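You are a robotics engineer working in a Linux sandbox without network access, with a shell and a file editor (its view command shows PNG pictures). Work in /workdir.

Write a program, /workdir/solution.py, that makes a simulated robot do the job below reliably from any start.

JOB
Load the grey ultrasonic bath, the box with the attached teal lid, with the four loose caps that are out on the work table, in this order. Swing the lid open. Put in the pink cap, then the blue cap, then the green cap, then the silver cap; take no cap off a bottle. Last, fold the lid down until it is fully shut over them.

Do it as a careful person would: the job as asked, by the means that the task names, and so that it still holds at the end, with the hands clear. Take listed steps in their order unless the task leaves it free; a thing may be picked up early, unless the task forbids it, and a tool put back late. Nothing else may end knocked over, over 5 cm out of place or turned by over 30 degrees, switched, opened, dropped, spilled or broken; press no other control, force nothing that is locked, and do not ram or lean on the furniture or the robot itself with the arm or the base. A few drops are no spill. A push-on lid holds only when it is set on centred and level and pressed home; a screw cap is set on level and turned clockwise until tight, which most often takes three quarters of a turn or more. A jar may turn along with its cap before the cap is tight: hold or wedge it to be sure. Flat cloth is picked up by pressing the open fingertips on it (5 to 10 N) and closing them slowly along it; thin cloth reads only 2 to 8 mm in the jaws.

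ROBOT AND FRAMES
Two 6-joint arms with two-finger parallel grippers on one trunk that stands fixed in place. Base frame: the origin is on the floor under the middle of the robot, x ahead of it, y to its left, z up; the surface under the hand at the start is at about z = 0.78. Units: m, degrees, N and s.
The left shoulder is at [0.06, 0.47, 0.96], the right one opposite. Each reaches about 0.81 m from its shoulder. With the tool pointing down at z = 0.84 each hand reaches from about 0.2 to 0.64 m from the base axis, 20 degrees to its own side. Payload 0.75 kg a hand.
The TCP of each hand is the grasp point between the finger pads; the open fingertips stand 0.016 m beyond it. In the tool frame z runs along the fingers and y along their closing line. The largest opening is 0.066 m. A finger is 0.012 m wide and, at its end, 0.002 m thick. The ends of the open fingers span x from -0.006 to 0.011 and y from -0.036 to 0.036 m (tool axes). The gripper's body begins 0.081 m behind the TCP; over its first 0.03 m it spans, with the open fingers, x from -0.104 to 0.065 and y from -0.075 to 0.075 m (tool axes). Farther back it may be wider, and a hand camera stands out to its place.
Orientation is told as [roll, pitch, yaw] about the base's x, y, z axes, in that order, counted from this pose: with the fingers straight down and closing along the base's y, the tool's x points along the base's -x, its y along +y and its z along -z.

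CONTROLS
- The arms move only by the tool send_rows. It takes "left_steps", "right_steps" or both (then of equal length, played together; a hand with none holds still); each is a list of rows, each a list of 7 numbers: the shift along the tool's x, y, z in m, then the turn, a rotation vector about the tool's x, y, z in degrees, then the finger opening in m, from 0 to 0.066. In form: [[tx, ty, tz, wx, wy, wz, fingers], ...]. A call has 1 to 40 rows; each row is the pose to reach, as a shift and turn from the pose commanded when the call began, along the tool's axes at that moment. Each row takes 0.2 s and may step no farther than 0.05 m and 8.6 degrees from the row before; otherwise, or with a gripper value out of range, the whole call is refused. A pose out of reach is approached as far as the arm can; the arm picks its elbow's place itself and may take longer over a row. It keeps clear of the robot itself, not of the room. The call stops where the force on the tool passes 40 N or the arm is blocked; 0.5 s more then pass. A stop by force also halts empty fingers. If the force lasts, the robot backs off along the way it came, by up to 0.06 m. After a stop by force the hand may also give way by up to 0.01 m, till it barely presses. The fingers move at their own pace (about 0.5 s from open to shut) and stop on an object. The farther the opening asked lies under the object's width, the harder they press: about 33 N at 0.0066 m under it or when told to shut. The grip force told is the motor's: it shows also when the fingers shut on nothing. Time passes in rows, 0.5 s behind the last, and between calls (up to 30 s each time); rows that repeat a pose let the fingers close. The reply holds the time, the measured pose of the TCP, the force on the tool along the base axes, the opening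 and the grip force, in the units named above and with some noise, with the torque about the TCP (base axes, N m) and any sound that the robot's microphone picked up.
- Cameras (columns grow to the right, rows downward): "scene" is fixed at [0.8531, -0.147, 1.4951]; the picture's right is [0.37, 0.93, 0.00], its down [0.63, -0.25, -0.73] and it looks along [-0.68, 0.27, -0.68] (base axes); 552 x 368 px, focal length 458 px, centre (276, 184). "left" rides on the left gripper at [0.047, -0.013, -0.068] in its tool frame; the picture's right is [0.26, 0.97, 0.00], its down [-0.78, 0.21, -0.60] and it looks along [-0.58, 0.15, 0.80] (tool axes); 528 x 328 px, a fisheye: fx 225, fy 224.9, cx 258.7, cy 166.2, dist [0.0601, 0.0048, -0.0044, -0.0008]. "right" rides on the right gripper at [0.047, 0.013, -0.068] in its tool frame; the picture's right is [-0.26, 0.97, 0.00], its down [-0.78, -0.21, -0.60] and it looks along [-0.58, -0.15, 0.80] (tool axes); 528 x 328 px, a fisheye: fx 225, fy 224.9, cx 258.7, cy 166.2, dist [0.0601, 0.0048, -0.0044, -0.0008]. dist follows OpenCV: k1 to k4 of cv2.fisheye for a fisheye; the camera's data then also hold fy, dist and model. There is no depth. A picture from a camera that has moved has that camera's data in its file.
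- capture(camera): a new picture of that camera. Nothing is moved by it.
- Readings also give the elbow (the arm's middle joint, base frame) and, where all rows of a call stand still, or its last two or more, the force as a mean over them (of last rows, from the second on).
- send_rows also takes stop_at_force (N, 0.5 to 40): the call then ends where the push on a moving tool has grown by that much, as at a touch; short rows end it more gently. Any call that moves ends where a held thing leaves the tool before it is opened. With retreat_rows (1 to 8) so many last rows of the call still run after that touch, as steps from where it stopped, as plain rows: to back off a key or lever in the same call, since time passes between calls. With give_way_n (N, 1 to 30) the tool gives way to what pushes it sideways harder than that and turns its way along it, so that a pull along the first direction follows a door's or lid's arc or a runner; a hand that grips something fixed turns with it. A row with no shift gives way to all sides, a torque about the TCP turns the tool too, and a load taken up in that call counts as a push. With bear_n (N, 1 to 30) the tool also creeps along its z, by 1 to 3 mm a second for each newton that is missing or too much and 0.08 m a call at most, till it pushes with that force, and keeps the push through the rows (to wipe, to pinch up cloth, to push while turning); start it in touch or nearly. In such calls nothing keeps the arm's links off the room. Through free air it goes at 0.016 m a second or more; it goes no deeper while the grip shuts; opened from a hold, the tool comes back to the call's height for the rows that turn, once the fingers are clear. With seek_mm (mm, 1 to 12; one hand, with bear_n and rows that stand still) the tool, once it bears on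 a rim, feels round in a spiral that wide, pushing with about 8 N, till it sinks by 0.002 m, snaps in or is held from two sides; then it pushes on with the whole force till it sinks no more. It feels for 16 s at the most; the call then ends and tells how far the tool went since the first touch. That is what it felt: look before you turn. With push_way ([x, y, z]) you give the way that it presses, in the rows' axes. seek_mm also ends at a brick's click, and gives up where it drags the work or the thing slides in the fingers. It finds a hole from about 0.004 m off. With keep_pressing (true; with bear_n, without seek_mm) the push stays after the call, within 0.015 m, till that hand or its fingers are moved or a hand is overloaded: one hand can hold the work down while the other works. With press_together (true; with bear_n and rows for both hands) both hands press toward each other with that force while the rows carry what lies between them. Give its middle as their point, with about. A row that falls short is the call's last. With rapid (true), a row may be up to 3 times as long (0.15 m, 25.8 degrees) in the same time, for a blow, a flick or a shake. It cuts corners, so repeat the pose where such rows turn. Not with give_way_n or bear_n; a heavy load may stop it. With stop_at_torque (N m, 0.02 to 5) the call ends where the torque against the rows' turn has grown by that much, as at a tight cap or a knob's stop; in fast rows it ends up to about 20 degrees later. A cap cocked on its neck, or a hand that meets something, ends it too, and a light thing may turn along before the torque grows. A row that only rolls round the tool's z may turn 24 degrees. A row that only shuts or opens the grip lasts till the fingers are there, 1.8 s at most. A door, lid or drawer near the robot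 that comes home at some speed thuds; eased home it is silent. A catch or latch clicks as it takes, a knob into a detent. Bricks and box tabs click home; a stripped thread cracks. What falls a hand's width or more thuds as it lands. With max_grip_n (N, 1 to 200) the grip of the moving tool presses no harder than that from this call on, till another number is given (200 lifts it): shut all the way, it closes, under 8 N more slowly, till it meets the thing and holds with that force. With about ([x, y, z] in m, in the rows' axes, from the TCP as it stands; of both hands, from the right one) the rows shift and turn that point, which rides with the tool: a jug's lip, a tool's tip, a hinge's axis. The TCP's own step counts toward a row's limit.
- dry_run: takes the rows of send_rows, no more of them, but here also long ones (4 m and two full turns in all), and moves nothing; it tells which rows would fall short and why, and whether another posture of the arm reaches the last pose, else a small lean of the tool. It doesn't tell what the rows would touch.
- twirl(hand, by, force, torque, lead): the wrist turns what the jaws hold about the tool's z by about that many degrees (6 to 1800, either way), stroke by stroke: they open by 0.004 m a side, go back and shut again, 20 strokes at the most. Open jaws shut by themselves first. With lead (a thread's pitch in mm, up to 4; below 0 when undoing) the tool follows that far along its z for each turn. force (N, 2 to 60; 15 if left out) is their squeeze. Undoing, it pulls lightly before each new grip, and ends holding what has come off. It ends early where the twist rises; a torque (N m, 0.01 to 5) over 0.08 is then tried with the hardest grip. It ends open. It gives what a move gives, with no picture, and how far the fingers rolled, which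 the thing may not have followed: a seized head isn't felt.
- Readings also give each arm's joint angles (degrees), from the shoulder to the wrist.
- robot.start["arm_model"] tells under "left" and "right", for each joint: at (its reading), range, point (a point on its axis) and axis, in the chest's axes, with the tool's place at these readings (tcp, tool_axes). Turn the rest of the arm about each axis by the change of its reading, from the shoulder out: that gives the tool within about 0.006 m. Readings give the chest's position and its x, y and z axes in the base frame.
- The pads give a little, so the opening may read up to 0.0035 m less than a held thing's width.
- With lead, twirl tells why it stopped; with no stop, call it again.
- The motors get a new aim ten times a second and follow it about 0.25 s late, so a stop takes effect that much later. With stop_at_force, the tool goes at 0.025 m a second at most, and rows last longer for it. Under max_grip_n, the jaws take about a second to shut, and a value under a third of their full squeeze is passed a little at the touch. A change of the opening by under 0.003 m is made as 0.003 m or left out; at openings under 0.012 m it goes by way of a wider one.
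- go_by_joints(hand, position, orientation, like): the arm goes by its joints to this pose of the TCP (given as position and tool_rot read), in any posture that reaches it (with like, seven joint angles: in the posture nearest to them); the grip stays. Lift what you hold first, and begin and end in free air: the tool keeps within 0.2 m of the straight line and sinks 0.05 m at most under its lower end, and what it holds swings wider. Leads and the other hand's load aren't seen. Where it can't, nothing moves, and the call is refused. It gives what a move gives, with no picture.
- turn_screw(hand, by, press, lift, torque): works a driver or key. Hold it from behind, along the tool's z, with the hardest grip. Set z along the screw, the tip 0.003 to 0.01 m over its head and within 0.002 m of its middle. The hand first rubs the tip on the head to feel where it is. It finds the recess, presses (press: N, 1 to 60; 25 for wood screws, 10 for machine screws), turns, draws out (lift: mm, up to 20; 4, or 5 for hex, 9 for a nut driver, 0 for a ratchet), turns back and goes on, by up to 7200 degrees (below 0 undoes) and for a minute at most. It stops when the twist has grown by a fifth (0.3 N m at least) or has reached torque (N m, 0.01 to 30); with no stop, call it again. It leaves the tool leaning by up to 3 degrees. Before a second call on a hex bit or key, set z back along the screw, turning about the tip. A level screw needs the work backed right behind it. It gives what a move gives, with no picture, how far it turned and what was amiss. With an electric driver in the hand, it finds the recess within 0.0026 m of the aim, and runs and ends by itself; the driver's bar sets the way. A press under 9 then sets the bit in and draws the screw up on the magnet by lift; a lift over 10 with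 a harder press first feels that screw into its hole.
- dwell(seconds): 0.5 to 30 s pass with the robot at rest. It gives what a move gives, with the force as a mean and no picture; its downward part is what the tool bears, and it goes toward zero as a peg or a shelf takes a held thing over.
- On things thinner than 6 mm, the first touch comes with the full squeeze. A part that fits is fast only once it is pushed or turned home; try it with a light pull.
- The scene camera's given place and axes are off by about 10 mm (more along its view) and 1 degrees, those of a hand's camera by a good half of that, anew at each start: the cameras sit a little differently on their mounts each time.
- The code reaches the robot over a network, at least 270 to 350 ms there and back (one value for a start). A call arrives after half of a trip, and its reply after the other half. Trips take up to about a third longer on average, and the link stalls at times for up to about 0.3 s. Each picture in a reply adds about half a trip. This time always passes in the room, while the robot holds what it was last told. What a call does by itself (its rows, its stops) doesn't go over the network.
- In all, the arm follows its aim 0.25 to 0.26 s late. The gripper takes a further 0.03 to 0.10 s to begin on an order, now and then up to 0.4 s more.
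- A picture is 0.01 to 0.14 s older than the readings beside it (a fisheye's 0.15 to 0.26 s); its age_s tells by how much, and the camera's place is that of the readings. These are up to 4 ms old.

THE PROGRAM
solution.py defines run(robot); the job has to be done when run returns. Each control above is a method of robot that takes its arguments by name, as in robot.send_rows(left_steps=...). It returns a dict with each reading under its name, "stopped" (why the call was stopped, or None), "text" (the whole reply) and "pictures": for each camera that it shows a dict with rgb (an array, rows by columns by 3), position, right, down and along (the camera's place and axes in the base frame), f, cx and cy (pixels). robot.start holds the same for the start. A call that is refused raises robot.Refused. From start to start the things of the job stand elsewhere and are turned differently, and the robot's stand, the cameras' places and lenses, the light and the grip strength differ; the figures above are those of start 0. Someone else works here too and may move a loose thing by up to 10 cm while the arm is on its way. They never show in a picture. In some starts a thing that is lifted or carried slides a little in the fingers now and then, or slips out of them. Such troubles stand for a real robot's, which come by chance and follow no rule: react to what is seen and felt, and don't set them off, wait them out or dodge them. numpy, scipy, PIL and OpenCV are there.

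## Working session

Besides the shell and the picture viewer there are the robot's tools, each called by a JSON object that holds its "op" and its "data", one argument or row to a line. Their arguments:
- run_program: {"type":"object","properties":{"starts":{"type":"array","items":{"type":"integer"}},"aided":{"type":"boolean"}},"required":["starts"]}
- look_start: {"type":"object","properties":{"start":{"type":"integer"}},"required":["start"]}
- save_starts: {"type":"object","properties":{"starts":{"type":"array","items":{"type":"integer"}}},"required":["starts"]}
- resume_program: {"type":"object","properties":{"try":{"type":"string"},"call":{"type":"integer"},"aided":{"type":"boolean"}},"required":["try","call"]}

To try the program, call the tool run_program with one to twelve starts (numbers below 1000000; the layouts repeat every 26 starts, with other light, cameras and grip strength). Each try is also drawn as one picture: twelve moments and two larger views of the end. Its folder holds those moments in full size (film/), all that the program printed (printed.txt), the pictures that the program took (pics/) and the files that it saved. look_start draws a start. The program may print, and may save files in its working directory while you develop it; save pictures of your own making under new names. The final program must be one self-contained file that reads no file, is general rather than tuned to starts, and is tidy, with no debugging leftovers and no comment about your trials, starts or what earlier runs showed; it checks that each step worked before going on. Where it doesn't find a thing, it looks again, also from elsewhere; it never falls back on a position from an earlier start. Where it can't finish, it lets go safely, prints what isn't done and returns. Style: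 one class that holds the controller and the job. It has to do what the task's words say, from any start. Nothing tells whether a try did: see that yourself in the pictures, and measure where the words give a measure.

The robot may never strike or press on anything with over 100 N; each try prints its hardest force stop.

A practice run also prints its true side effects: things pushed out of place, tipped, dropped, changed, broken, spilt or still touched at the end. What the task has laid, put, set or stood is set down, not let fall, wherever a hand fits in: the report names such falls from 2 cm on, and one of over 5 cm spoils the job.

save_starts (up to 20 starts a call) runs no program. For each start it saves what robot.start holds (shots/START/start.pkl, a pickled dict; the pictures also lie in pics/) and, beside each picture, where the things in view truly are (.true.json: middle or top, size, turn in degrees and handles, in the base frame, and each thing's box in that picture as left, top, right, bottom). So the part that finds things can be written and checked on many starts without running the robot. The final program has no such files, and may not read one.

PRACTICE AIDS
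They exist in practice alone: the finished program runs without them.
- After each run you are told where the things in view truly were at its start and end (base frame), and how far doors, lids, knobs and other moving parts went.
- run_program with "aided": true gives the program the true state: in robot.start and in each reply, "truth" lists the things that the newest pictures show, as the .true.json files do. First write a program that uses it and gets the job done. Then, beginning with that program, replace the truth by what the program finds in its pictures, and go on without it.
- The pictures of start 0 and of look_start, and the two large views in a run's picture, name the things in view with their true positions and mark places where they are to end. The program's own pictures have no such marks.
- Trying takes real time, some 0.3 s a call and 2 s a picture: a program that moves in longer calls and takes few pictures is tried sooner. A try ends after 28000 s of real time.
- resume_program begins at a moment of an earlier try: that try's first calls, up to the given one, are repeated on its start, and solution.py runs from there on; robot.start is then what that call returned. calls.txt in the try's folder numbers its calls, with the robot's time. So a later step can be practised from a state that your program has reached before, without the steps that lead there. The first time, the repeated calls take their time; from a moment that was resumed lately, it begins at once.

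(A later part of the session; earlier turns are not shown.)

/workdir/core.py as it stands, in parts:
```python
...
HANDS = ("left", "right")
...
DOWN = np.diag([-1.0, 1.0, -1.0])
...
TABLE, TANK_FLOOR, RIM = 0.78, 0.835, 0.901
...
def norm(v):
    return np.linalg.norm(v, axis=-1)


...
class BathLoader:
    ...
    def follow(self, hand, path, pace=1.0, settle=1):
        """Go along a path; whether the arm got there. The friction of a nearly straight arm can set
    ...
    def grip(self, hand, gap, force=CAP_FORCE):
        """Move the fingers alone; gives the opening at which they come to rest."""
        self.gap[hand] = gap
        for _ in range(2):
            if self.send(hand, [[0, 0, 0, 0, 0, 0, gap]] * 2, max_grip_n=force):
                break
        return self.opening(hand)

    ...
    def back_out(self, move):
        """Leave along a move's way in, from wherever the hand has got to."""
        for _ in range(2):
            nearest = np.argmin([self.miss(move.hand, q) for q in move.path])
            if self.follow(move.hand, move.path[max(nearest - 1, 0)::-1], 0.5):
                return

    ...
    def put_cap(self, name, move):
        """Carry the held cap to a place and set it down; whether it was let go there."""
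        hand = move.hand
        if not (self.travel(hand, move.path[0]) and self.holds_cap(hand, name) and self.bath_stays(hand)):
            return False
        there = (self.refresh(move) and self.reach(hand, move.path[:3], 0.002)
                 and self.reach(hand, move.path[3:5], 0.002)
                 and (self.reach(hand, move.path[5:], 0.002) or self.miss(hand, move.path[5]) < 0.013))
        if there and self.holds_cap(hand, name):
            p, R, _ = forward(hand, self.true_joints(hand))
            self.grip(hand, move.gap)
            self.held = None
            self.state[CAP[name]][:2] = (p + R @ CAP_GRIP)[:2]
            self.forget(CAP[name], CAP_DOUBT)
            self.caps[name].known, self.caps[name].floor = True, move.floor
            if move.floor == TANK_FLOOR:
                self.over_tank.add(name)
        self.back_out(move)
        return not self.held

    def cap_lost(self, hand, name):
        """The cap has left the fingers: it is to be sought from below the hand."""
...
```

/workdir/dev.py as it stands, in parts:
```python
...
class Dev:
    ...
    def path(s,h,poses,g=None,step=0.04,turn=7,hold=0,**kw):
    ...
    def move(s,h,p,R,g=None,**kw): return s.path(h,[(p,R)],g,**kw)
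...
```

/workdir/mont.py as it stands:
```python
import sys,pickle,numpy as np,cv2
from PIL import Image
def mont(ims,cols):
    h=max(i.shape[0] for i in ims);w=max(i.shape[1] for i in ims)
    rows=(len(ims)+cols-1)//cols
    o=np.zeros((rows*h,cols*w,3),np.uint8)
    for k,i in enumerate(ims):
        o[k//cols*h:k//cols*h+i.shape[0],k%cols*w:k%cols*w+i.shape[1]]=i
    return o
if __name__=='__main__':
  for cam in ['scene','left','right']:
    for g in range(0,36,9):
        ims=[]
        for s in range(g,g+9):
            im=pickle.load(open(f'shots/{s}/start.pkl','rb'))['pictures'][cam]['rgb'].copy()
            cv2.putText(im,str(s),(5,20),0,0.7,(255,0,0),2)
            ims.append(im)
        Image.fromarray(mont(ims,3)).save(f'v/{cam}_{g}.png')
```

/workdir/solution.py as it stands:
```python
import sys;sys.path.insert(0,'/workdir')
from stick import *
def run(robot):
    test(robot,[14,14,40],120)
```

{"op": "run_program", "data": {
  "starts": [52019,0,2,4,6,7,8,9,11,13,14,16],
  "aided": true
}}

```text
start 52019: the program ran to its end; ended at 1353 s after 663 calls; force stops 0; side effects: none; picture: runs/035_start52019/film.png
truly, at the start (base frame, m): bath lid middle [0.394, -0.059, 0.903], turned to -0.0 degrees (shut 0.0, open 100.0); spray cap middle [0.49, 0.1, 0.794], turned -90.0 degrees; spray cap middle [0.45, -0.2, 0.794], turned -90.0 degrees; spray cap middle [0.41, 0.1, 0.794], turned -90.0 degrees; roll-on cap middle [0.38, -0.2, 0.794], turned -90.0 degrees; bath start button middle [0.324, -0.076, 0.836], slid to -0.0 (shut 0.0, open 0.003); ultrasonic bath middle [0.399, -0.061, 0.842], turned -113.0 degrees; ultrasonic bath cord middle [0.479, -0.284, 0.793]
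truly, at the end (base frame, m): bath lid middle [0.394, -0.059, 0.903], turned to -0.0 degrees (shut 0.0, open 100.0); spray cap middle [0.492, 0.099, 0.794], turned -81.0 degrees; spray cap middle [0.45, -0.199, 0.794], turned -82.0 degrees; spray cap middle [0.406, 0.098, 0.794], turned -91.0 degrees; roll-on cap middle [0.38, -0.2, 0.794], turned -90.0 degrees; ultrasonic bath cord middle [0.479, -0.284, 0.793]; bath start button middle [0.324, -0.076, 0.836], slid to -0.0 (shut 0.0, open 0.003)
truly, parts that move: bath lid turns from 0 (shut) to 100 (open) degrees: -0 at the start, -0 to -0 on the way, -0 at the end; bath start button slides from 0 (shut) to 3 (open) mm: -0 at the start, -0 to -0 on the way, -0 at the end

start 0: the program ran to its end; ended at 1281 s after 670 calls; force stops 0; side effects: none; picture: runs/035_start0/film.png
truly, at the start (base frame, m): bath lid middle [0.43, 0.023, 0.903], turned to -0.0 degrees (shut 0.0, open 100.0); spray cap middle [0.49, 0.2, 0.794], turned -90.0 degrees; spray cap middle [0.45, -0.1, 0.794], turned -90.0 degrees; spray cap middle [0.41, 0.2, 0.794], turned -90.0 degrees; roll-on cap middle [0.38, -0.1, 0.794], turned -90.0 degrees; bath start button middle [0.458, -0.043, 0.836], slid to -0.0 (shut 0.0, open 0.003); ultrasonic bath middle [0.431, 0.028, 0.842], turned -12.0 degrees; ultrasonic bath cord middle [0.584, -0.042, 0.791]
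truly, at the end (base frame, m): bath lid middle [0.431, 0.023, 0.903], turned to -0.0 degrees (shut 0.0, open 100.0); spray cap middle [0.49, 0.2, 0.794], turned -95.0 degrees; bath top [0.431, 0.025, 0.835], turned -11.0 degrees; spray cap middle [0.468, -0.119, 0.79], turned -163.0 degrees; spray cap middle [0.408, 0.199, 0.794], turned -103.0 degrees; roll-on cap middle [0.38, -0.1, 0.794], turned -90.0 degrees
truly, parts that move: bath lid turns from 0 (shut) to 100 (open) degrees: -0 at the start, -0 to -0 on the way, -0 at the end; bath start button slides from 0 (shut) to 3 (open) mm: -0 at the start, -0 to -0 on the way, -0 at the end

start 2: the program ran to its end; ended at 1285 s after 676 calls; force stops 0; side effects: none; picture: runs/035_start2/film.png
truly, at the start (base frame, m): bath lid middle [0.489, -0.005, 0.903], turned to -0.0 degrees (shut 0.0, open 100.0); spray cap middle [0.49, 0.1, 0.794], turned -90.0 degrees; spray cap middle [0.449, -0.201, 0.794], turned -89.0 degrees; spray cap middle [0.41, 0.1, 0.794], turned -90.0 degrees; roll-on cap middle [0.38, -0.2, 0.794], turned -90.0 degrees; bath start button middle [0.451, 0.055, 0.836], slid to -0.0 (shut 0.0, open 0.003); ultrasonic bath middle [0.489, -0.01, 0.842], turned 176.0 degrees; ultrasonic bath cord middle [0.471, -0.194, 0.791]
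truly, at the end (base frame, m): bath lid middle [0.489, -0.005, 0.903], turned to -0.0 degrees (shut 0.0, open 100.0); spray cap middle [0.494, 0.1, 0.794], turned -98.0 degrees; bath top [0.489, -0.007, 0.835], turned 176.0 degrees; spray cap middle [0.452, -0.202, 0.796], turned -56.0 degrees; spray cap middle [0.407, 0.107, 0.794], turned -146.0 degrees; roll-on cap middle [0.38, -0.2, 0.794], turned -90.0 degrees; ultrasonic bath cord middle [0.468, -0.196, 0.791]
truly, parts that move: bath lid turns from 0 (shut) to 100 (open) degrees: -0 at the start, -0 to -0 on the way, -0 at the end; bath start button slides from 0 (shut) to 3 (open) mm: -0 at the start, -0 to -0 on the way, -0 at the end

start 4: the program ran to its end; ended at 1286 s after 683 calls; force stops 2, the hardest at 40 N; side effects: none; picture: runs/035_start4/film.png
truly, at the start (base frame, m): bath lid middle [0.413, 0.053, 0.903], turned to -0.0 degrees (shut 0.0, open 100.0); spray cap middle [0.49, 0.15, 0.794], turned -90.0 degrees; spray cap middle [0.45, -0.15, 0.794], turned -90.0 degrees; spray cap middle [0.41, 0.15, 0.794], turned -90.0 degrees; roll-on cap middle [0.38, -0.15, 0.794], turned -90.0 degrees; bath start button middle [0.362, 0.103, 0.836], slid to -0.0 (shut 0.0, open 0.003); ultrasonic bath middle [0.413, 0.048, 0.842], turned -171.0 degrees; ultrasonic bath cord middle [0.456, -0.141, 0.791]
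truly, at the end (base frame, m): bath lid middle [0.413, 0.052, 0.903], turned to -0.0 degrees (shut 0.0, open 100.0); spray cap middle [0.493, 0.15, 0.794], turned -115.0 degrees; bath top [0.413, 0.051, 0.835], turned -171.0 degrees; spray cap middle [0.467, -0.186, 0.79], turned 160.0 degrees; spray cap middle [0.416, 0.162, 0.794], turned -25.0 degrees; roll-on cap middle [0.38, -0.15, 0.794], turned -90.0 degrees
truly, parts that move: bath lid turns from 0 (shut) to 100 (open) degrees: -0 at the start, -0 to -0 on the way, -0 at the end; bath start button slides from 0 (shut) to 3 (open) mm: -0 at the start, -0 to -0 on the way, -0 at the end

start 6: the program ran to its end; ended at 1318 s after 673 calls; force stops 0; side effects: none; picture: runs/035_start6/film.png
truly, at the start (base frame, m): bath lid middle [0.396, 0.007, 0.903], turned to -0.0 degrees (shut 0.0, open 100.0); spray cap middle [0.49, 0.15, 0.794], turned -90.0 degrees; spray cap middle [0.45, -0.15, 0.794], turned -90.0 degrees; spray cap middle [0.41, 0.15, 0.794], turned -90.0 degrees; roll-on cap middle [0.38, -0.15, 0.794], turned -90.0 degrees; bath start button middle [0.427, -0.057, 0.836], slid to -0.0 (shut 0.0, open 0.003); ultrasonic bath middle [0.397, 0.012, 0.842], turned -10.0 degrees; ultrasonic bath cord middle [0.557, -0.082, 0.791]
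truly, at the end (base frame, m): bath lid middle [0.396, 0.007, 0.903], turned to -0.0 degrees (shut 0.0, open 100.0); spray cap middle [0.492, 0.152, 0.794], turned -95.0 degrees; bath top [0.396, 0.009, 0.835], turned -10.0 degrees; spray cap middle [0.461, -0.135, 0.794], turned 140.0 degrees; spray cap middle [0.404, 0.152, 0.794], turned -95.0 degrees; roll-on cap middle [0.38, -0.15, 0.794], turned -90.0 degrees
truly, parts that move: bath lid turns from 0 (shut) to 100 (open) degrees: -0 at the start, -0 to -0 on the way, -0 at the end; bath start button slides from 0 (shut) to 3 (open) mm: -0 at the start, -0 to -0 on the way, -0 at the end

start 7: the program ran to its end; ended at 1289 s after 662 calls; force stops 0; side effects: none; picture: runs/035_start7/film.png
truly, at the start (base frame, m): bath lid middle [0.435, 0.004, 0.903], turned to -0.0 degrees (shut 0.0, open 100.0); spray cap middle [0.49, 0.15, 0.794], turned -90.0 degrees; spray cap middle [0.45, -0.15, 0.794], turned -90.0 degrees; spray cap middle [0.41, 0.15, 0.794], turned -90.0 degrees; roll-on cap middle [0.38, -0.15, 0.794], turned -90.0 degrees; bath start button middle [0.444, 0.075, 0.836], slid to -0.0 (shut 0.0, open 0.003); ultrasonic bath middle [0.432, 0.001, 0.842], turned 137.0 degrees; ultrasonic bath cord middle [0.459, -0.126, 0.791]
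truly, at the end (base frame, m): bath lid middle [0.435, 0.004, 0.903], turned to -0.0 degrees (shut 0.0, open 100.0); spray cap middle [0.489, 0.15, 0.794], turned -88.0 degrees; bath top [0.434, 0.003, 0.835], turned 137.0 degrees; spray cap middle [0.449, -0.149, 0.794], turned -101.0 degrees; spray cap middle [0.409, 0.148, 0.794], turned -98.0 degrees; roll-on cap middle [0.38, -0.15, 0.794], turned -90.0 degrees
truly, parts that move: bath lid turns from 0 (shut) to 100 (open) degrees: -0 at the start, -0 to -0 on the way, -0 at the end; bath start button slides from 0 (shut) to 3 (open) mm: -0 at the start, -0 to -0 on the way, -0 at the end

start 8: the program ran to its end; ended at 1274 s after 664 calls; force stops 0; side effects: none; picture: runs/035_start8/film.png
truly, at the start (base frame, m): bath lid middle [0.351, 0.0, 0.903], turned to -0.0 degrees (shut 0.0, open 100.0); spray cap middle [0.49, 0.15, 0.794], turned -90.0 degrees; spray cap middle [0.45, -0.15, 0.794], turned -90.0 degrees; spray cap middle [0.41, 0.15, 0.794], turned -90.0 degrees; roll-on cap middle [0.38, -0.15, 0.794], turned -90.0 degrees; bath start button middle [0.293, 0.042, 0.836], slid to -0.0 (shut 0.0, open 0.003); ultrasonic bath middle [0.353, -0.005, 0.842], turned -162.0 degrees; ultrasonic bath cord middle [0.436, -0.173, 0.791]
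truly, at the end (base frame, m): bath lid middle [0.355, -0.003, 0.903], turned to -0.0 degrees (shut 0.0, open 100.0); spray cap middle [0.489, 0.151, 0.794], turned -104.0 degrees; bath top [0.355, -0.004, 0.835], turned -164.0 degrees; spray cap middle [0.45, -0.147, 0.794], turned -63.0 degrees; spray cap middle [0.405, 0.145, 0.794], turned -100.0 degrees; roll-on cap middle [0.379, -0.15, 0.794], turned -89.0 degrees; ultrasonic bath cord middle [0.435, -0.173, 0.791]
truly, parts that move: bath lid turns from 0 (shut) to 100 (open) degrees: -0 at the start, -0 to -0 on the way, -0 at the end; bath start button slides from 0 (shut) to 3 (open) mm: -0 at the start, -0 to -0 on the way, -0 at the end

start 9: the program ran to its end; ended at 1265 s after 666 calls; force stops 0; side effects: none; picture: runs/035_start9/film.png
truly, at the start (base frame, m): bath lid middle [0.365, 0.001, 0.903], turned to -0.0 degrees (shut 0.0, open 100.0); spray cap middle [0.49, 0.15, 0.794], turned -90.0 degrees; spray cap middle [0.45, -0.15, 0.794], turned -90.0 degrees; spray cap middle [0.41, 0.15, 0.794], turned -90.0 degrees; roll-on cap middle [0.38, -0.15, 0.794], turned -90.0 degrees; bath start button middle [0.379, -0.069, 0.836], slid to -0.0 (shut 0.0, open 0.003); ultrasonic bath middle [0.367, 0.006, 0.842], turned -24.0 degrees; ultrasonic bath cord middle [0.553, -0.089, 0.791]; ultrasonic bath plug middle [0.65, -0.25, 0.801], turned -90.0 degrees
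truly, at the end (base frame, m): bath lid middle [0.365, 0.001, 0.903], turned to -0.0 degrees (shut 0.0, open 100.0); spray cap middle [0.489, 0.15, 0.794], turned -77.0 degrees; bath top [0.366, 0.003, 0.835], turned -24.0 degrees; spray cap middle [0.449, -0.149, 0.794], turned -115.0 degrees; spray cap middle [0.411, 0.148, 0.794], turned -84.0 degrees; roll-on cap middle [0.38, -0.15, 0.794], turned -90.0 degrees; bath start button middle [0.379, -0.069, 0.836], slid to -0.0 (shut 0.0, open 0.003)
truly, parts that move: bath lid turns from 0 (shut) to 100 (open) degrees: -0 at the start, -0 to -0 on the way, -0 at the end; bath start button slides from 0 (shut) to 3 (open) mm: -0 at the start, -0 to -0 on the way, -0 at the end

start 11: the program ran to its end; ended at 1291 s after 669 calls; force stops 0; side effects: none; picture: runs/035_start11/film.png
truly, at the start (base frame, m): bath lid middle [0.428, 0.048, 0.903], turned to -0.0 degrees (shut 0.0, open 100.0); spray cap middle [0.49, 0.15, 0.794], turned -90.0 degrees; spray cap middle [0.45, -0.151, 0.794], turned -90.0 degrees; spray cap middle [0.41, 0.15, 0.794], turned -90.0 degrees; roll-on cap middle [0.38, -0.15, 0.794], turned -90.0 degrees; bath start button middle [0.38, 0.101, 0.836], slid to -0.0 (shut 0.0, open 0.003); ultrasonic bath middle [0.428, 0.043, 0.842], turned -174.0 degrees; ultrasonic bath cord middle [0.457, -0.142, 0.791]
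truly, at the end (base frame, m): bath lid middle [0.429, 0.046, 0.903], turned to -0.0 degrees (shut 0.0, open 100.0); spray cap middle [0.489, 0.148, 0.794], turned -105.0 degrees; bath top [0.429, 0.044, 0.835], turned -175.0 degrees; spray cap middle [0.453, -0.172, 0.79], turned 157.0 degrees; spray cap middle [0.403, 0.15, 0.794], turned -78.0 degrees; roll-on cap middle [0.38, -0.15, 0.794], turned -90.0 degrees; bath start button middle [0.383, 0.101, 0.836], slid to -0.0 (shut 0.0, open 0.003)
truly, parts that move: bath lid turns from 0 (shut) to 100 (open) degrees: -0 at the start, -0 to -0 on the way, -0 at the end; bath start button slides from 0 (shut) to 3 (open) mm: -0 at the start, -0 to -0 on the way, -0 at the end

start 13: the program ran to its end; ended at 1417 s after 673 calls; force stops 0; side effects: none; picture: runs/035_start13/film.png
truly, at the start (base frame, m): bath lid middle [0.455, 0.019, 0.903], turned to -0.0 degrees (shut 0.0, open 100.0); spray cap middle [0.49, 0.15, 0.794], turned -90.0 degrees; spray cap middle [0.45, -0.15, 0.794], turned -90.0 degrees; spray cap middle [0.41, 0.15, 0.794], turned -90.0 degrees; roll-on cap middle [0.38, -0.15, 0.794], turned -90.0 degrees; bath start button middle [0.467, 0.09, 0.836], slid to -0.0 (shut 0.0, open 0.003); ultrasonic bath middle [0.452, 0.016, 0.842], turned 135.0 degrees; ultrasonic bath cord middle [0.469, -0.116, 0.791]
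truly, at the end (base frame, m): bath lid middle [0.456, 0.019, 0.903], turned to -0.0 degrees (shut 0.0, open 100.0); spray cap middle [0.489, 0.174, 0.79], turned -176.0 degrees; bath top [0.455, 0.018, 0.835], turned 135.0 degrees; spray cap middle [0.45, -0.149, 0.794], turned -73.0 degrees; spray cap middle [0.41, 0.145, 0.794], turned -102.0 degrees; roll-on cap middle [0.38, -0.15, 0.794], turned -90.0 degrees
truly, parts that move: bath lid turns from 0 (shut) to 100 (open) degrees: -0 at the start, -0 to -0 on the way, -0 at the end; bath start button slides from 0 (shut) to 3 (open) mm: -0 at the start, -0 to -0 on the way, -0 at the end

start 14: the program ran to its end; ended at 1241 s after 664 calls; force stops 0; side effects: none; picture: runs/035_start14/film.png
truly, at the start (base frame, m): bath lid middle [0.37, -0.049, 0.903], turned to -0.0 degrees (shut 0.0, open 100.0); spray cap middle [0.49, 0.15, 0.794], turned -90.0 degrees; spray cap middle [0.45, -0.15, 0.794], turned -90.0 degrees; spray cap middle [0.41, 0.15, 0.794], turned -90.0 degrees; roll-on cap middle [0.38, -0.15, 0.794], turned -90.0 degrees; bath start button middle [0.408, -0.109, 0.836], slid to -0.0 (shut 0.0, open 0.003); ultrasonic bath middle [0.37, -0.044, 0.842], turned -3.0 degrees; ultrasonic bath cord middle [0.547, -0.092, 0.791]; ultrasonic bath plug middle [0.65, -0.25, 0.801], turned -90.0 degrees
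truly, at the end (base frame, m): bath lid middle [0.37, -0.049, 0.903], turned to -0.0 degrees (shut 0.0, open 100.0); spray cap middle [0.485, 0.149, 0.794], turned -95.0 degrees; bath top [0.37, -0.047, 0.835], turned -3.0 degrees; spray cap middle [0.452, -0.147, 0.794], turned -75.0 degrees; spray cap middle [0.41, 0.151, 0.794], turned -74.0 degrees; roll-on cap middle [0.38, -0.15, 0.794], turned -90.0 degrees; bath start button middle [0.408, -0.109, 0.836], slid to -0.0 (shut 0.0, open 0.003)
truly, parts that move: bath lid turns from 0 (shut) to 100 (open) degrees: -0 at the start, -0 to -0 on the way, -0 at the end; bath start button slides from 0 (shut) to 3 (open) mm: -0 at the start, -0 to -0 on the way, -0 at the end

start 16: the program ran to its end; ended at 1304 s after 666 calls; force stops 0; side effects: none; picture: runs/035_start16/film.png
truly, at the start (base frame, m): bath lid middle [0.404, -0.028, 0.903], turned to -0.0 degrees (shut 0.0, open 100.0); spray cap middle [0.49, 0.1, 0.794], turned -90.0 degrees; spray cap middle [0.45, -0.2, 0.794], turned -90.0 degrees; spray cap middle [0.41, 0.1, 0.794], turned -90.0 degrees; roll-on cap middle [0.38, -0.2, 0.794], turned -90.0 degrees; ultrasonic bath middle [0.404, -0.023, 0.842], turned -8.0 degrees; bath start button middle [0.437, -0.091, 0.836], slid to -0.0 (shut 0.0, open 0.003); ultrasonic bath cord middle [0.554, -0.128, 0.791]
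truly, at the end (base frame, m): bath lid middle [0.404, -0.028, 0.903], turned to -0.0 degrees (shut 0.0, open 100.0); spray cap middle [0.491, 0.099, 0.794], turned -93.0 degrees; bath top [0.404, -0.026, 0.835], turned -8.0 degrees; spray cap middle [0.445, -0.202, 0.794], turned -105.0 degrees; spray cap middle [0.408, 0.1, 0.794], turned -93.0 degrees; roll-on cap middle [0.38, -0.2, 0.794], turned -90.0 degrees
truly, parts that move: bath lid turns from 0 (shut) to 100 (open) degrees: -0 at the start, -0 to -0 on the way, -0 at the end; bath start button slides from 0 (shut) to 3 (open) mm: -0 at the start, -0 to -0 on the way, -0 at the end
```

```bash
cd /workdir && cp core.py solution.py; cat runs/035_*/log.txt | grep -c " F"; grep -B1 -A4 STUCK runs/035_*/log.txt | cut -c1-220; grep -B2 toppled runs/035_*/log.txt | cut -c1-200; ls runs/035_*/stuck* 
```

```text
1433
runs/035_start0/log.txt-32 green F40 w0.0182 d[ 0.1 -0.  -0.5] low z0.794 t2 yaw-85.0 | rel [-1.  0.  0.] t0 | up [-1.  0.  0.] t0 
runs/035_start0/log.txt:33 green F14 w0.0185 d[-1.2  0.4  1.6] low z0.794 t4 yaw-82.0 | rel [ 1. -1.  0.] t0 | up [ 4. -2. 18.] t5 STUCK
runs/035_start0/log.txt-   gap 0.032: (array([0.416, 0.192, 0.794]), 0, -78.0)
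runs/035_start0/log.txt-   gap 0.038: (array([0.416, 0.192, 0.794]), 0, -78.0)
runs/035_start0/log.txt-   gap 0.048: (array([0.416, 0.192, 0.794]), 0, -78.0)
runs/035_start0/log.txt-34 green F14 w0.0182 d[ 1.   0.6 -1.9] low z0.794 t4 yaw-72.0 | rel [-1.  1.  0.] t0 | up [-1.  1.  0.] t0 
--
runs/035_start6/log.txt-12 blue F14 w0.0185 d[-2.1  0.4  1. ] low z0.800 t4 yaw-129.0 | rel [ 0. -1. -6.] t0 | up [ 0. -1. -6.] t0 
runs/035_start6/log.txt:13 blue F14 w0.0182 d[-2.8  0.3  0.7] low z0.795 t7 yaw-132.0 | rel [ 2.  1. -1.] t0 | up [ 4.  2. 22.] t6 STUCK
runs/035_start6/log.txt-   gap 0.032: (array([ 0.461, -0.135,  0.794]), 0, 140.0)
runs/035_start6/log.txt-   gap 0.038: (array([ 0.461, -0.135,  0.794]), 0, 140.0)
runs/035_start6/log.txt-   gap 0.048: (array([ 0.461, -0.135,  0.794]), 0, 140.0)
runs/035_start6/log.txt-toppled 14 [ 0.461 -0.135  0.794] 0
runs/035_start0/log.txt-3 blue F14 w0.0185 d[ 2.5  0.2 -0.9] low z0.797 t4 yaw-80.0 | rel [ 0.  1. -3.] t0 | up [ 0.  1. -3.] t0 
runs/035_start0/log.txt-4 blue F14 w0.0185 d[ 1.2 -0.8  1.7] low z0.803 t5 yaw-75.0 | rel [ 17. -15. -13.] t90 | up [ 17. -15. -13.] t90 
runs/035_start0/log.txt:toppled 5 [ 0.468 -0.119  0.79 ] 90
--
runs/035_start11/log.txt-12 blue F14 w0.0183 d[2.6 0.1 0. ] low z0.796 t3 yaw-113.0 | rel [-1. -1. -2.] t0 | up [-1. -1. -2.] t0 
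runs/035_start11/log.txt-13 blue F14 w0.0194 d[1.  0.3 0.3] low z0.798 t6 yaw-111.0 | rel [  3. -21.  -8.] t91 | up [  3. -21.  -8.] t91 
runs/035_start11/log.txt:toppled 14 [ 0.453 -0.172  0.79 ] 91
--
runs/035_start13/log.txt-35 pink F40 w0.0179 d[-0.9 -0.5 -1.1] low z0.796 t3 yaw-98.0 | rel [ 0.  0. -2.] t0 | up [ 0.  0. -2.] t0 
runs/035_start13/log.txt-36 pink F14 w0.0182 d[-1.6 -0.  -0.1] low z0.802 t6 yaw-96.0 | rel [  0.  20. -12.] t91 | up [  0.  20. -12.] t91 
runs/035_start13/log.txt:toppled 37 [0.489 0.174 0.79 ] 91
--
runs/035_start2/log.txt-7 blue F14 w0.0192 d[-2.2 -0.7  0.6] low z0.794 t4 yaw-77.0 | rel [3. 2. 0.] t5 | up [3. 2. 1.] t10 
runs/035_start2/log.txt-8 blue F40 w0.0185 d[-1.5 -0.9  0.5] low z0.794 t6 yaw-79.0 | rel [ 2. -1.  0.] t4 | up [4. 2. 2.] t21 
runs/035_start2/log.txt:toppled 9 [ 0.452 -0.202  0.796] 21
--
runs/035_start4/log.txt-5 blue F40 w0.0192 d[ 1.1 -0.3 -1.7] low z0.794 t2 yaw-64.0 | rel [ 0. -1.  0.] t0 | up [ 0. -1.  0.] t0 
runs/035_start4/log.txt-6 blue F14 w0.0185 d[-0.2  0.7  1.4] low z0.798 t2 yaw-67.0 | rel [ 15. -38.  -8.] t90 | up [ 14. -38.  -8.] t90 
runs/035_start4/log.txt:toppled 7 [ 0.467 -0.186  0.79 ] 90
--
runs/035_start4/log.txt-8 green F40 w0.0178 d[-0.3 -0.9  0. ] low z0.796 t4 yaw-87.0 | rel [ 0. -1. -2.] t0 | up [ 0. -1. -2.] t0 
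runs/035_start4/log.txt-9 green F14 w0.0182 d[-0.4  0.7 -0. ] low z0.808 t9 yaw-32.0 | rel [ -4.  -1. -14.] t0 | up [ -4.  -1. -14.] t0 
runs/035_start4/log.txt:toppled 10 [0.416 0.162 0.794] 0
--
runs/035_start6/log.txt-   gap 0.038: (array([ 0.461, -0.135,  0.794]), 0, 140.0)
runs/035_start6/log.txt-   gap 0.048: (array([ 0.461, -0.135,  0.794]), 0, 140.0)
runs/035_start6/log.txt:toppled 14 [ 0.461 -0.135  0.794] 0
runs/035_start0/stuck_green_33.png
runs/035_start6/stuck_blue_13.png
```

```bash
cd /workdir && python3 - <<'E'
import cv2,numpy as np
from mont import mont
ims=[]
for f in ("035_start0/stuck_green_33","035_start6/stuck_blue_13"):
    im=cv2.imread(f'runs/{f}.png');c=(250,140);im=np.pad(im,((110,110),(110,110),(0,0)))[c[1]:c[1]+220,c[0]:c[0]+220]
    im=cv2.resize(im,None,fx=4,fy=4,interpolation=cv2.INTER_CUBIC);cv2.putText(im,f,(5,20),0,.7,(0,0,255),2);ims.append(im)
cv2.imwrite('v/a.png',mont(ims,2))
E
grep "^#" runs/035_start0/log.txt runs/035_start6/log.txt; grep -n capture runs/035_start0/calls.txt | sed -n 14,30p;  grep -n capture runs/035_start6/calls.txt | sed -n 14,30p
```

```text
runs/035_start0/log.txt:# green left [1.33 0.21 0.   0.  ] [0.41  0.2   0.794]
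runs/035_start0/log.txt:# pink left [-0.49  0.03  0.    0.01] [0.49  0.2   0.794]
runs/035_start0/log.txt:# blue right [ 2.1  -0.27 -0.01  0.  ] [ 0.45  -0.1    0.794]
runs/035_start0/log.txt:# green left [-0.73 -0.16 -0.    0.  ] [0.408 0.198 0.794]
runs/035_start6/log.txt:# green left [1.85 0.02 0.   0.  ] [0.41  0.15  0.794]
runs/035_start6/log.txt:# pink left [-1.35 -0.24 -0.    0.  ] [0.49  0.15  0.794]
runs/035_start6/log.txt:# blue right [ 1.32 -0.29  0.    0.  ] [ 0.45  -0.15   0.794]
runs/035_start6/log.txt:# green left [1.86 0.01 0.01 0.  ] [0.408 0.149 0.794]
29:29 73.8 s capture
31:31 83.3 s capture
33:33 89.2 s capture
36:36 100.3 s capture
38:38 103.5 s capture
211:211 424.1 s capture
247:247 489.4 s capture
249:249 495.6 s capture
251:251 498.8 s capture
456:456 880.0 s capture
458:458 887.1 s capture
460:460 890.5 s capture
491:491 949.0 s capture
493:493 954.5 s capture
495:495 957.7 s capture
670:670 1280.5 s capture
32:32 84.0 s capture
34:34 88.4 s capture
36:36 93.4 s capture
39:39 107.1 s capture
41:41 110.2 s capture
246:246 493.6 s capture
248:248 499.6 s capture
250:250 503.0 s capture
455:455 898.2 s capture
457:457 904.2 s capture
459:459 907.4 s capture
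533:533 1048.0 s capture
539:539 1059.8 s capture
541:541 1067.4 s capture
543:543 1070.4 s capture
673:673 1317.7 s capture
```

View /workdir/v/a.png

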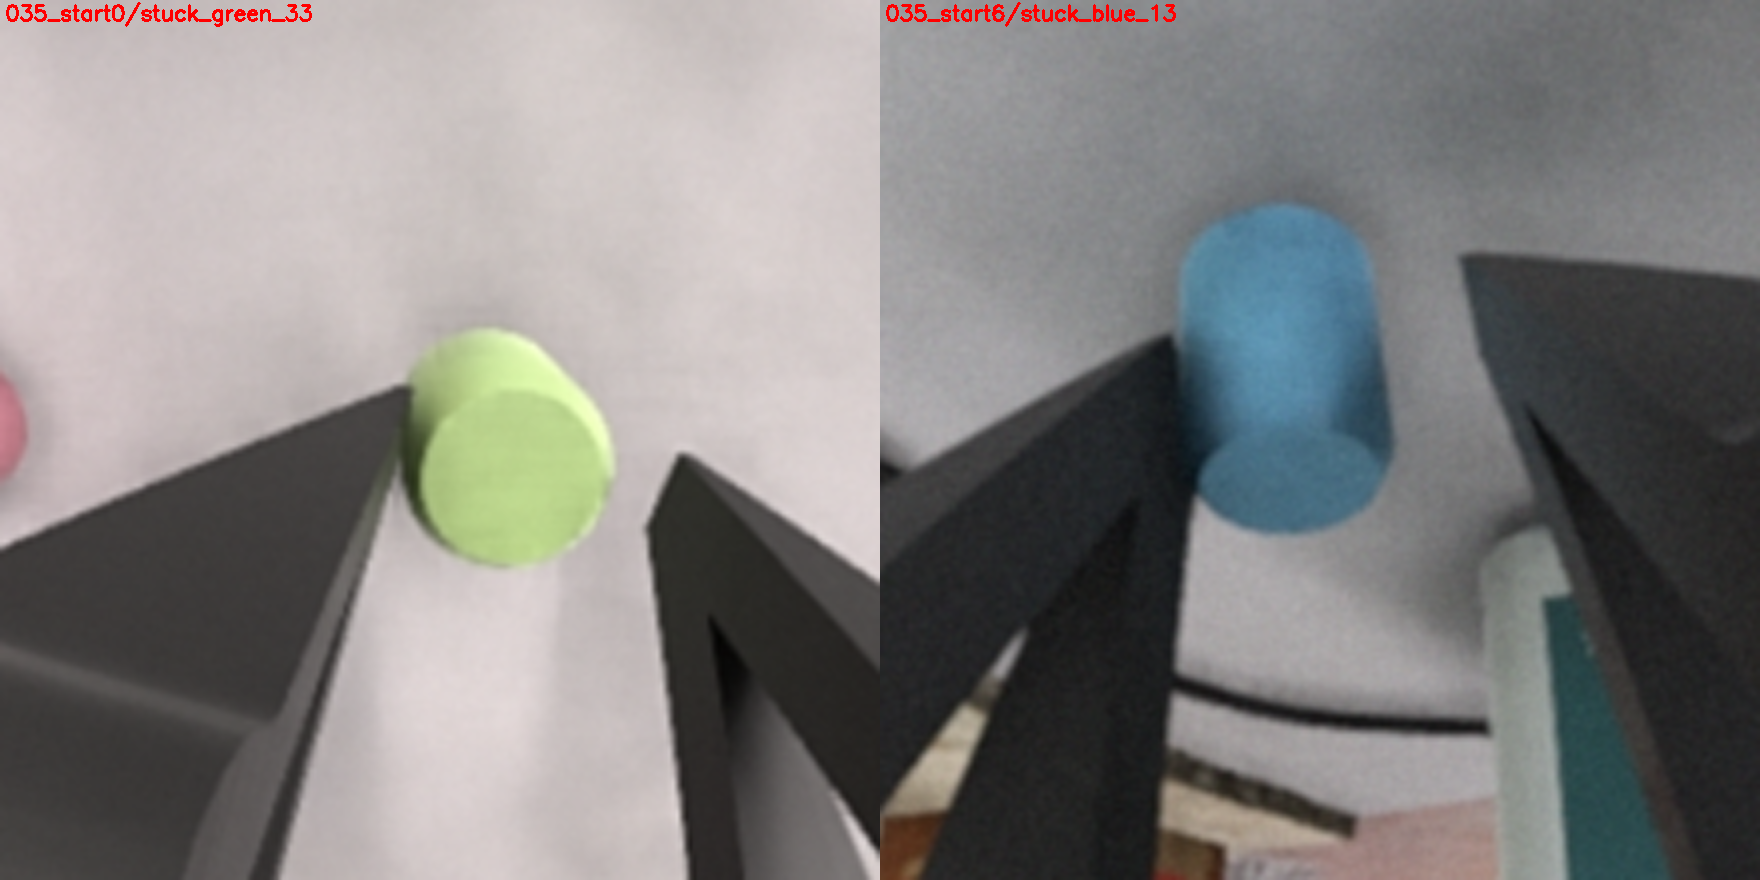

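```bash
cd /workdir && cat > solution.py <<'E'
def run(robot):
    def show(r): print(r['t'],r['left_finger_gap'],r['right_finger_gap'],[(t['centre'],t['tilt']) for t in r.get('truth',[]) if 'cap' in t['name']])
    show(robot.dwell(seconds=0.5))
    show(robot.dwell(seconds=3))
E
```

```text
(no output)
```

{"op": "resume_program", "data": {
  "try": "035_start0",
  "call": 211,
  "aided": true
}}

```text
start 0: the program ran to its end; ended at 430 s after 2 calls; force stops 0; side effects: spare mist/cap is still touched; picture: runs/036_start0/film.png
truly, at the start (base frame, m): bath lid middle [0.43, 0.023, 0.903], turned to -0.0 degrees (shut 0.0, open 100.0); spray cap middle [0.49, 0.2, 0.794], turned -90.0 degrees; spray cap middle [0.45, -0.1, 0.794], turned -90.0 degrees; spray cap middle [0.41, 0.2, 0.794], turned -90.0 degrees; roll-on cap middle [0.38, -0.1, 0.794], turned -90.0 degrees; bath start button middle [0.458, -0.043, 0.836], slid to -0.0 (shut 0.0, open 0.003); ultrasonic bath middle [0.431, 0.028, 0.842], turned -12.0 degrees; ultrasonic bath cord middle [0.584, -0.042, 0.791]
truly, at the end (base frame, m): bath lid middle [0.43, 0.023, 0.903], turned to -0.0 degrees (shut 0.0, open 100.0); spray cap middle [0.49, 0.2, 0.794], turned -90.0 degrees; bath top [0.43, 0.025, 0.835], turned -12.0 degrees; spray cap middle [0.45, -0.1, 0.794], turned -90.0 degrees; spray cap middle [0.414, 0.197, 0.815], turned -82.0 degrees; roll-on cap middle [0.38, -0.1, 0.794], turned -90.0 degrees; ultrasonic bath middle [0.431, 0.028, 0.842], turned -12.0 degrees; bath start button middle [0.458, -0.043, 0.836], slid to -0.0 (shut 0.0, open 0.003); ultrasonic bath cord middle [0.584, -0.042, 0.791]; taped carton middle [0.761, 0.12, 0.894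], turned -90.0 degrees; stopper tub middle [0.801, 0.276, 0.808], turned -75.0 degrees; chipped board middle [0.783, 0.047, 0.786], turned -90.0 degrees
truly, parts that move: bath lid turns from 0 (shut) to 100 (open) degrees: -0 at the start, -0 to -0 on the way, -0 at the end; bath start button slides from 0 (shut) to 3 (open) mm: -0 at the start, -0 to -0 on the way, -0 at the end
425.7 0.0284 0.066 [([0.49, 0.2, 0.794], 0), ([0.45, -0.1, 0.794], 0), ([0.413, 0.198, 0.813], 5), ([0.38, -0.1, 0.794], 0)]
429.6 0.0284 0.066 [([0.49, 0.2, 0.794], 0), ([0.45, -0.1, 0.794], 0), ([0.414, 0.197, 0.815], 5), ([0.38, -0.1, 0.794], 0)]
```

{"op": "resume_program", "data": {
  "try": "035_start6",
  "call": 533,
  "aided": true
}}

```text
start 6: the program ran to its end; ended at 1053 s after 2 calls; force stops 0; side effects: spare mist/cap is still touched; picture: runs/037_start6/film.png
truly, at the start (base frame, m): bath lid middle [0.396, 0.007, 0.903], turned to -0.0 degrees (shut 0.0, open 100.0); spray cap middle [0.49, 0.15, 0.794], turned -90.0 degrees; spray cap middle [0.45, -0.15, 0.794], turned -90.0 degrees; spray cap middle [0.41, 0.15, 0.794], turned -90.0 degrees; roll-on cap middle [0.38, -0.15, 0.794], turned -90.0 degrees; bath start button middle [0.427, -0.057, 0.836], slid to -0.0 (shut 0.0, open 0.003); ultrasonic bath middle [0.397, 0.012, 0.842], turned -10.0 degrees; ultrasonic bath cord middle [0.557, -0.082, 0.791]
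truly, at the end (base frame, m): bath lid middle [0.396, 0.007, 0.903], turned to -0.0 degrees (shut 0.0, open 100.0); spray cap middle [0.492, 0.152, 0.794], turned -95.0 degrees; bath top [0.396, 0.009, 0.835], turned -10.0 degrees; spray cap middle [0.453, -0.144, 0.82], turned -133.0 degrees; spray cap middle [0.408, 0.149, 0.794], turned -100.0 degrees; roll-on cap middle [0.38, -0.15, 0.794], turned -90.0 degrees; ultrasonic bath cord middle [0.557, -0.082, 0.791]; ultrasonic bath middle [0.397, 0.012, 0.842], turned -10.0 degrees; ultrasonic bath plug middle [0.65, -0.25, 0.801], turned -90.0 degrees; chipped board middle [0.783, -0.004, 0.786], turned -90.0 degrees; taped carton middle [0.761, 0.07, 0.894], turned -90.0 degrees
truly, parts that move: bath lid turns from 0 (shut) to 100 (open) degrees: -0 at the start, -0 to -0 on the way, -0 at the end; bath start button slides from 0 (shut) to 3 (open) mm: -0 at the start, -0 to -0 on the way, -0 at the end
1049.5 0.0392 0.0283 [([0.492, 0.152, 0.794], 0), ([0.452, -0.145, 0.818], 6), ([0.408, 0.149, 0.794], 0), ([0.38, -0.15, 0.794], 0)]
1053.3 0.0392 0.0283 [([0.492, 0.152, 0.794], 0), ([0.453, -0.144, 0.819], 7), ([0.408, 0.149, 0.794], 0), ([0.38, -0.15, 0.794], 0)]
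```

```bash
cd /workdir && cat > probe.py <<'E'
import sys;sys.path.insert(0,'/workdir')
from core import *
def probe(robot,script):
    r=robot.dwell(seconds=0.5)
    hand=min(HANDS,key=lambda h:r[h+'_finger_gap']);gap=0.028
    p=np.array(r[hand+'_position'])
    def show(w,r): print(w,r[hand+'_finger_gap'],r[hand+'_position'],min([(norm(np.array(t['centre'])-p).round(3),t['centre'],t['tilt']) for t in r['truth'] if 'cap' in t['name']])[1:])
    show('start',r)
    for what,x in script:
        if what=='gap':
            gap=x;r=robot.send_rows(**{hand+'_steps':[[0]*6+[gap]]*2},max_grip_n=14)
        else:
            R=Rotation.from_euler("xyz",r[f"{hand}_tool_rot"],degrees=True).as_matrix()@DOWN
            r=robot.send_rows(**{hand+'_steps':[[*(R[2]*x*k),0,0,0,gap] for k in(.5,1,1)]})
        show((what,x),r)
E
cat > solution.py <<'E'
import sys;sys.path.insert(0,'/workdir')
from probe import *
def run(robot):
    probe(robot,[('up',.018),('gap',.032),('up',.03)])
E
```

```text
(no output)
```

{"op": "resume_program", "data": {
  "try": "035_start0",
  "call": 209,
  "aided": true
}}

```text
start 0: the program ran to its end; ended at 428 s after 4 calls; force stops 0; side effects: none; picture: runs/038_start0/film.png
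truly, at the start (base frame, m): bath lid middle [0.43, 0.023, 0.903], turned to -0.0 degrees (shut 0.0, open 100.0); spray cap middle [0.49, 0.2, 0.794], turned -90.0 degrees; spray cap middle [0.45, -0.1, 0.794], turned -90.0 degrees; spray cap middle [0.41, 0.2, 0.794], turned -90.0 degrees; roll-on cap middle [0.38, -0.1, 0.794], turned -90.0 degrees; bath start button middle [0.458, -0.043, 0.836], slid to -0.0 (shut 0.0, open 0.003); ultrasonic bath middle [0.431, 0.028, 0.842], turned -12.0 degrees; ultrasonic bath cord middle [0.584, -0.042, 0.791]
truly, at the end (base frame, m): bath lid middle [0.43, 0.023, 0.903], turned to -0.0 degrees (shut 0.0, open 100.0); spray cap middle [0.49, 0.2, 0.794], turned -90.0 degrees; bath top [0.43, 0.025, 0.835], turned -12.0 degrees; spray cap middle [0.45, -0.1, 0.794], turned -90.0 degrees; spray cap middle [0.406, 0.2, 0.794], turned -81.0 degrees; roll-on cap middle [0.38, -0.1, 0.794], turned -90.0 degrees; ultrasonic bath middle [0.431, 0.028, 0.842], turned -12.0 degrees; bath start button middle [0.458, -0.043, 0.836], slid to -0.0 (shut 0.0, open 0.003); ultrasonic bath cord middle [0.584, -0.042, 0.791]; taped carton middle [0.761, 0.12, 0.894], turned -90.0 degrees; stopper tub middle [0.801, 0.276, 0.808], turned -75.0 degrees; chipped board middle [0.783, 0.047, 0.786], turned -90.0 degrees
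truly, parts that move: bath lid turns from 0 (shut) to 100 (open) degrees: -0 at the start, -0 to -0 on the way, -0 at the end; bath start button slides from 0 (shut) to 3 (open) mm: -0 at the start, -0 to -0 on the way, -0 at the end
start 0.0284 [0.4104, 0.2071, 0.8032] ([0.409, 0.199, 0.794], 0)
('up', 0.018) 0.0284 [0.4047, 0.2108, 0.8038] ([0.406, 0.2, 0.794], 1)
('gap', 0.032) 0.0323 [0.4048, 0.2107, 0.8042] ([0.406, 0.2, 0.794], 0)
('up', 0.03) 0.0323 [0.4026, 0.2116, 0.8327] ([0.406, 0.2, 0.794], 0)
```

{"op": "resume_program", "data": {
  "try": "035_start6",
  "call": 531,
  "aided": true
}}

```text
start 6: the program ran to its end; ended at 1053 s after 4 calls; force stops 0; side effects: none; picture: runs/039_start6/film.png
truly, at the start (base frame, m): bath lid middle [0.396, 0.007, 0.903], turned to -0.0 degrees (shut 0.0, open 100.0); spray cap middle [0.49, 0.15, 0.794], turned -90.0 degrees; spray cap middle [0.45, -0.15, 0.794], turned -90.0 degrees; spray cap middle [0.41, 0.15, 0.794], turned -90.0 degrees; roll-on cap middle [0.38, -0.15, 0.794], turned -90.0 degrees; bath start button middle [0.427, -0.057, 0.836], slid to -0.0 (shut 0.0, open 0.003); ultrasonic bath middle [0.397, 0.012, 0.842], turned -10.0 degrees; ultrasonic bath cord middle [0.557, -0.082, 0.791]
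truly, at the end (base frame, m): bath lid middle [0.396, 0.007, 0.903], turned to -0.0 degrees (shut 0.0, open 100.0); spray cap middle [0.492, 0.152, 0.794], turned -95.0 degrees; spray cap middle [0.448, -0.147, 0.794], turned -133.0 degrees; spray cap middle [0.408, 0.149, 0.794], turned -100.0 degrees; roll-on cap middle [0.38, -0.15, 0.794], turned -90.0 degrees; bath start button middle [0.427, -0.057, 0.836], slid to -0.0 (shut 0.0, open 0.003); ultrasonic bath cord middle [0.557, -0.082, 0.791]; ultrasonic bath middle [0.397, 0.012, 0.842], turned -10.0 degrees; ultrasonic bath plug middle [0.65, -0.25, 0.801], turned -90.0 degrees; chipped board middle [0.783, -0.004, 0.786], turned -90.0 degrees; taped carton middle [0.761, 0.07, 0.894], turned -90.0 degrees
truly, parts that move: bath lid turns from 0 (shut) to 100 (open) degrees: -0 at the start, -0 to -0 on the way, -0 at the end; bath start button slides from 0 (shut) to 3 (open) mm: -0 at the start, -0 to -0 on the way, -0 at the end
start 0.0283 [0.4479, -0.1515, 0.803] ([0.45, -0.147, 0.794], 0)
('up', 0.018) 0.0283 [0.443, -0.1539, 0.8039] ([0.448, -0.147, 0.794], 0)
('gap', 0.032) 0.0322 [0.4422, -0.1543, 0.8039] ([0.448, -0.147, 0.794], 0)
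('up', 0.03) 0.0322 [0.4382, -0.1563, 0.8295] ([0.448, -0.147, 0.794], 0)
```

```bash
cd /workdir && python3 - <<'E'
s=open('core.py').read()
a='''        """Carry the held cap to a place and set it down; whether it was let go there."""
'''
b='''        """Carry the held cap to a place and set it down; whether it was let go there. So light a
        thing can cling to a finger, so they open a little more as soon as they are just over it."""
'''
assert s.count(a)==1;s=s.replace(a,b)
a='''            if move.floor == TANK_FLOOR:
                self.over_tank.add(name)
        self.back_out(move)
'''
b='''            if move.floor == TANK_FLOOR:
                self.over_tank.add(name)
            self.follow(hand, move.path[4:5], 0.5)
            self.grip(hand, move.gap + 0.004)
        self.back_out(move)
'''
assert s.count(a)==1;s=s.replace(a,b)
open('core.py','w').write(s)
E
cp core.py solution.py; cp core.py old/core_v8.py; python3 -c "import solution"; awk 'length>108' solution.py; diff old/core_v7.py solution.py
```

```text
1398c1398,1399
<         """Carry the held cap to a place and set it down; whether it was let go there."""
---
>         """Carry the held cap to a place and set it down; whether it was let go there. So light a
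>         thing can cling to a finger, so they open a little more as soon as they are just over it."""
1413a1415,1416
>             self.follow(hand, move.path[4:5], 0.5)
>             self.grip(hand, move.gap + 0.004)
```

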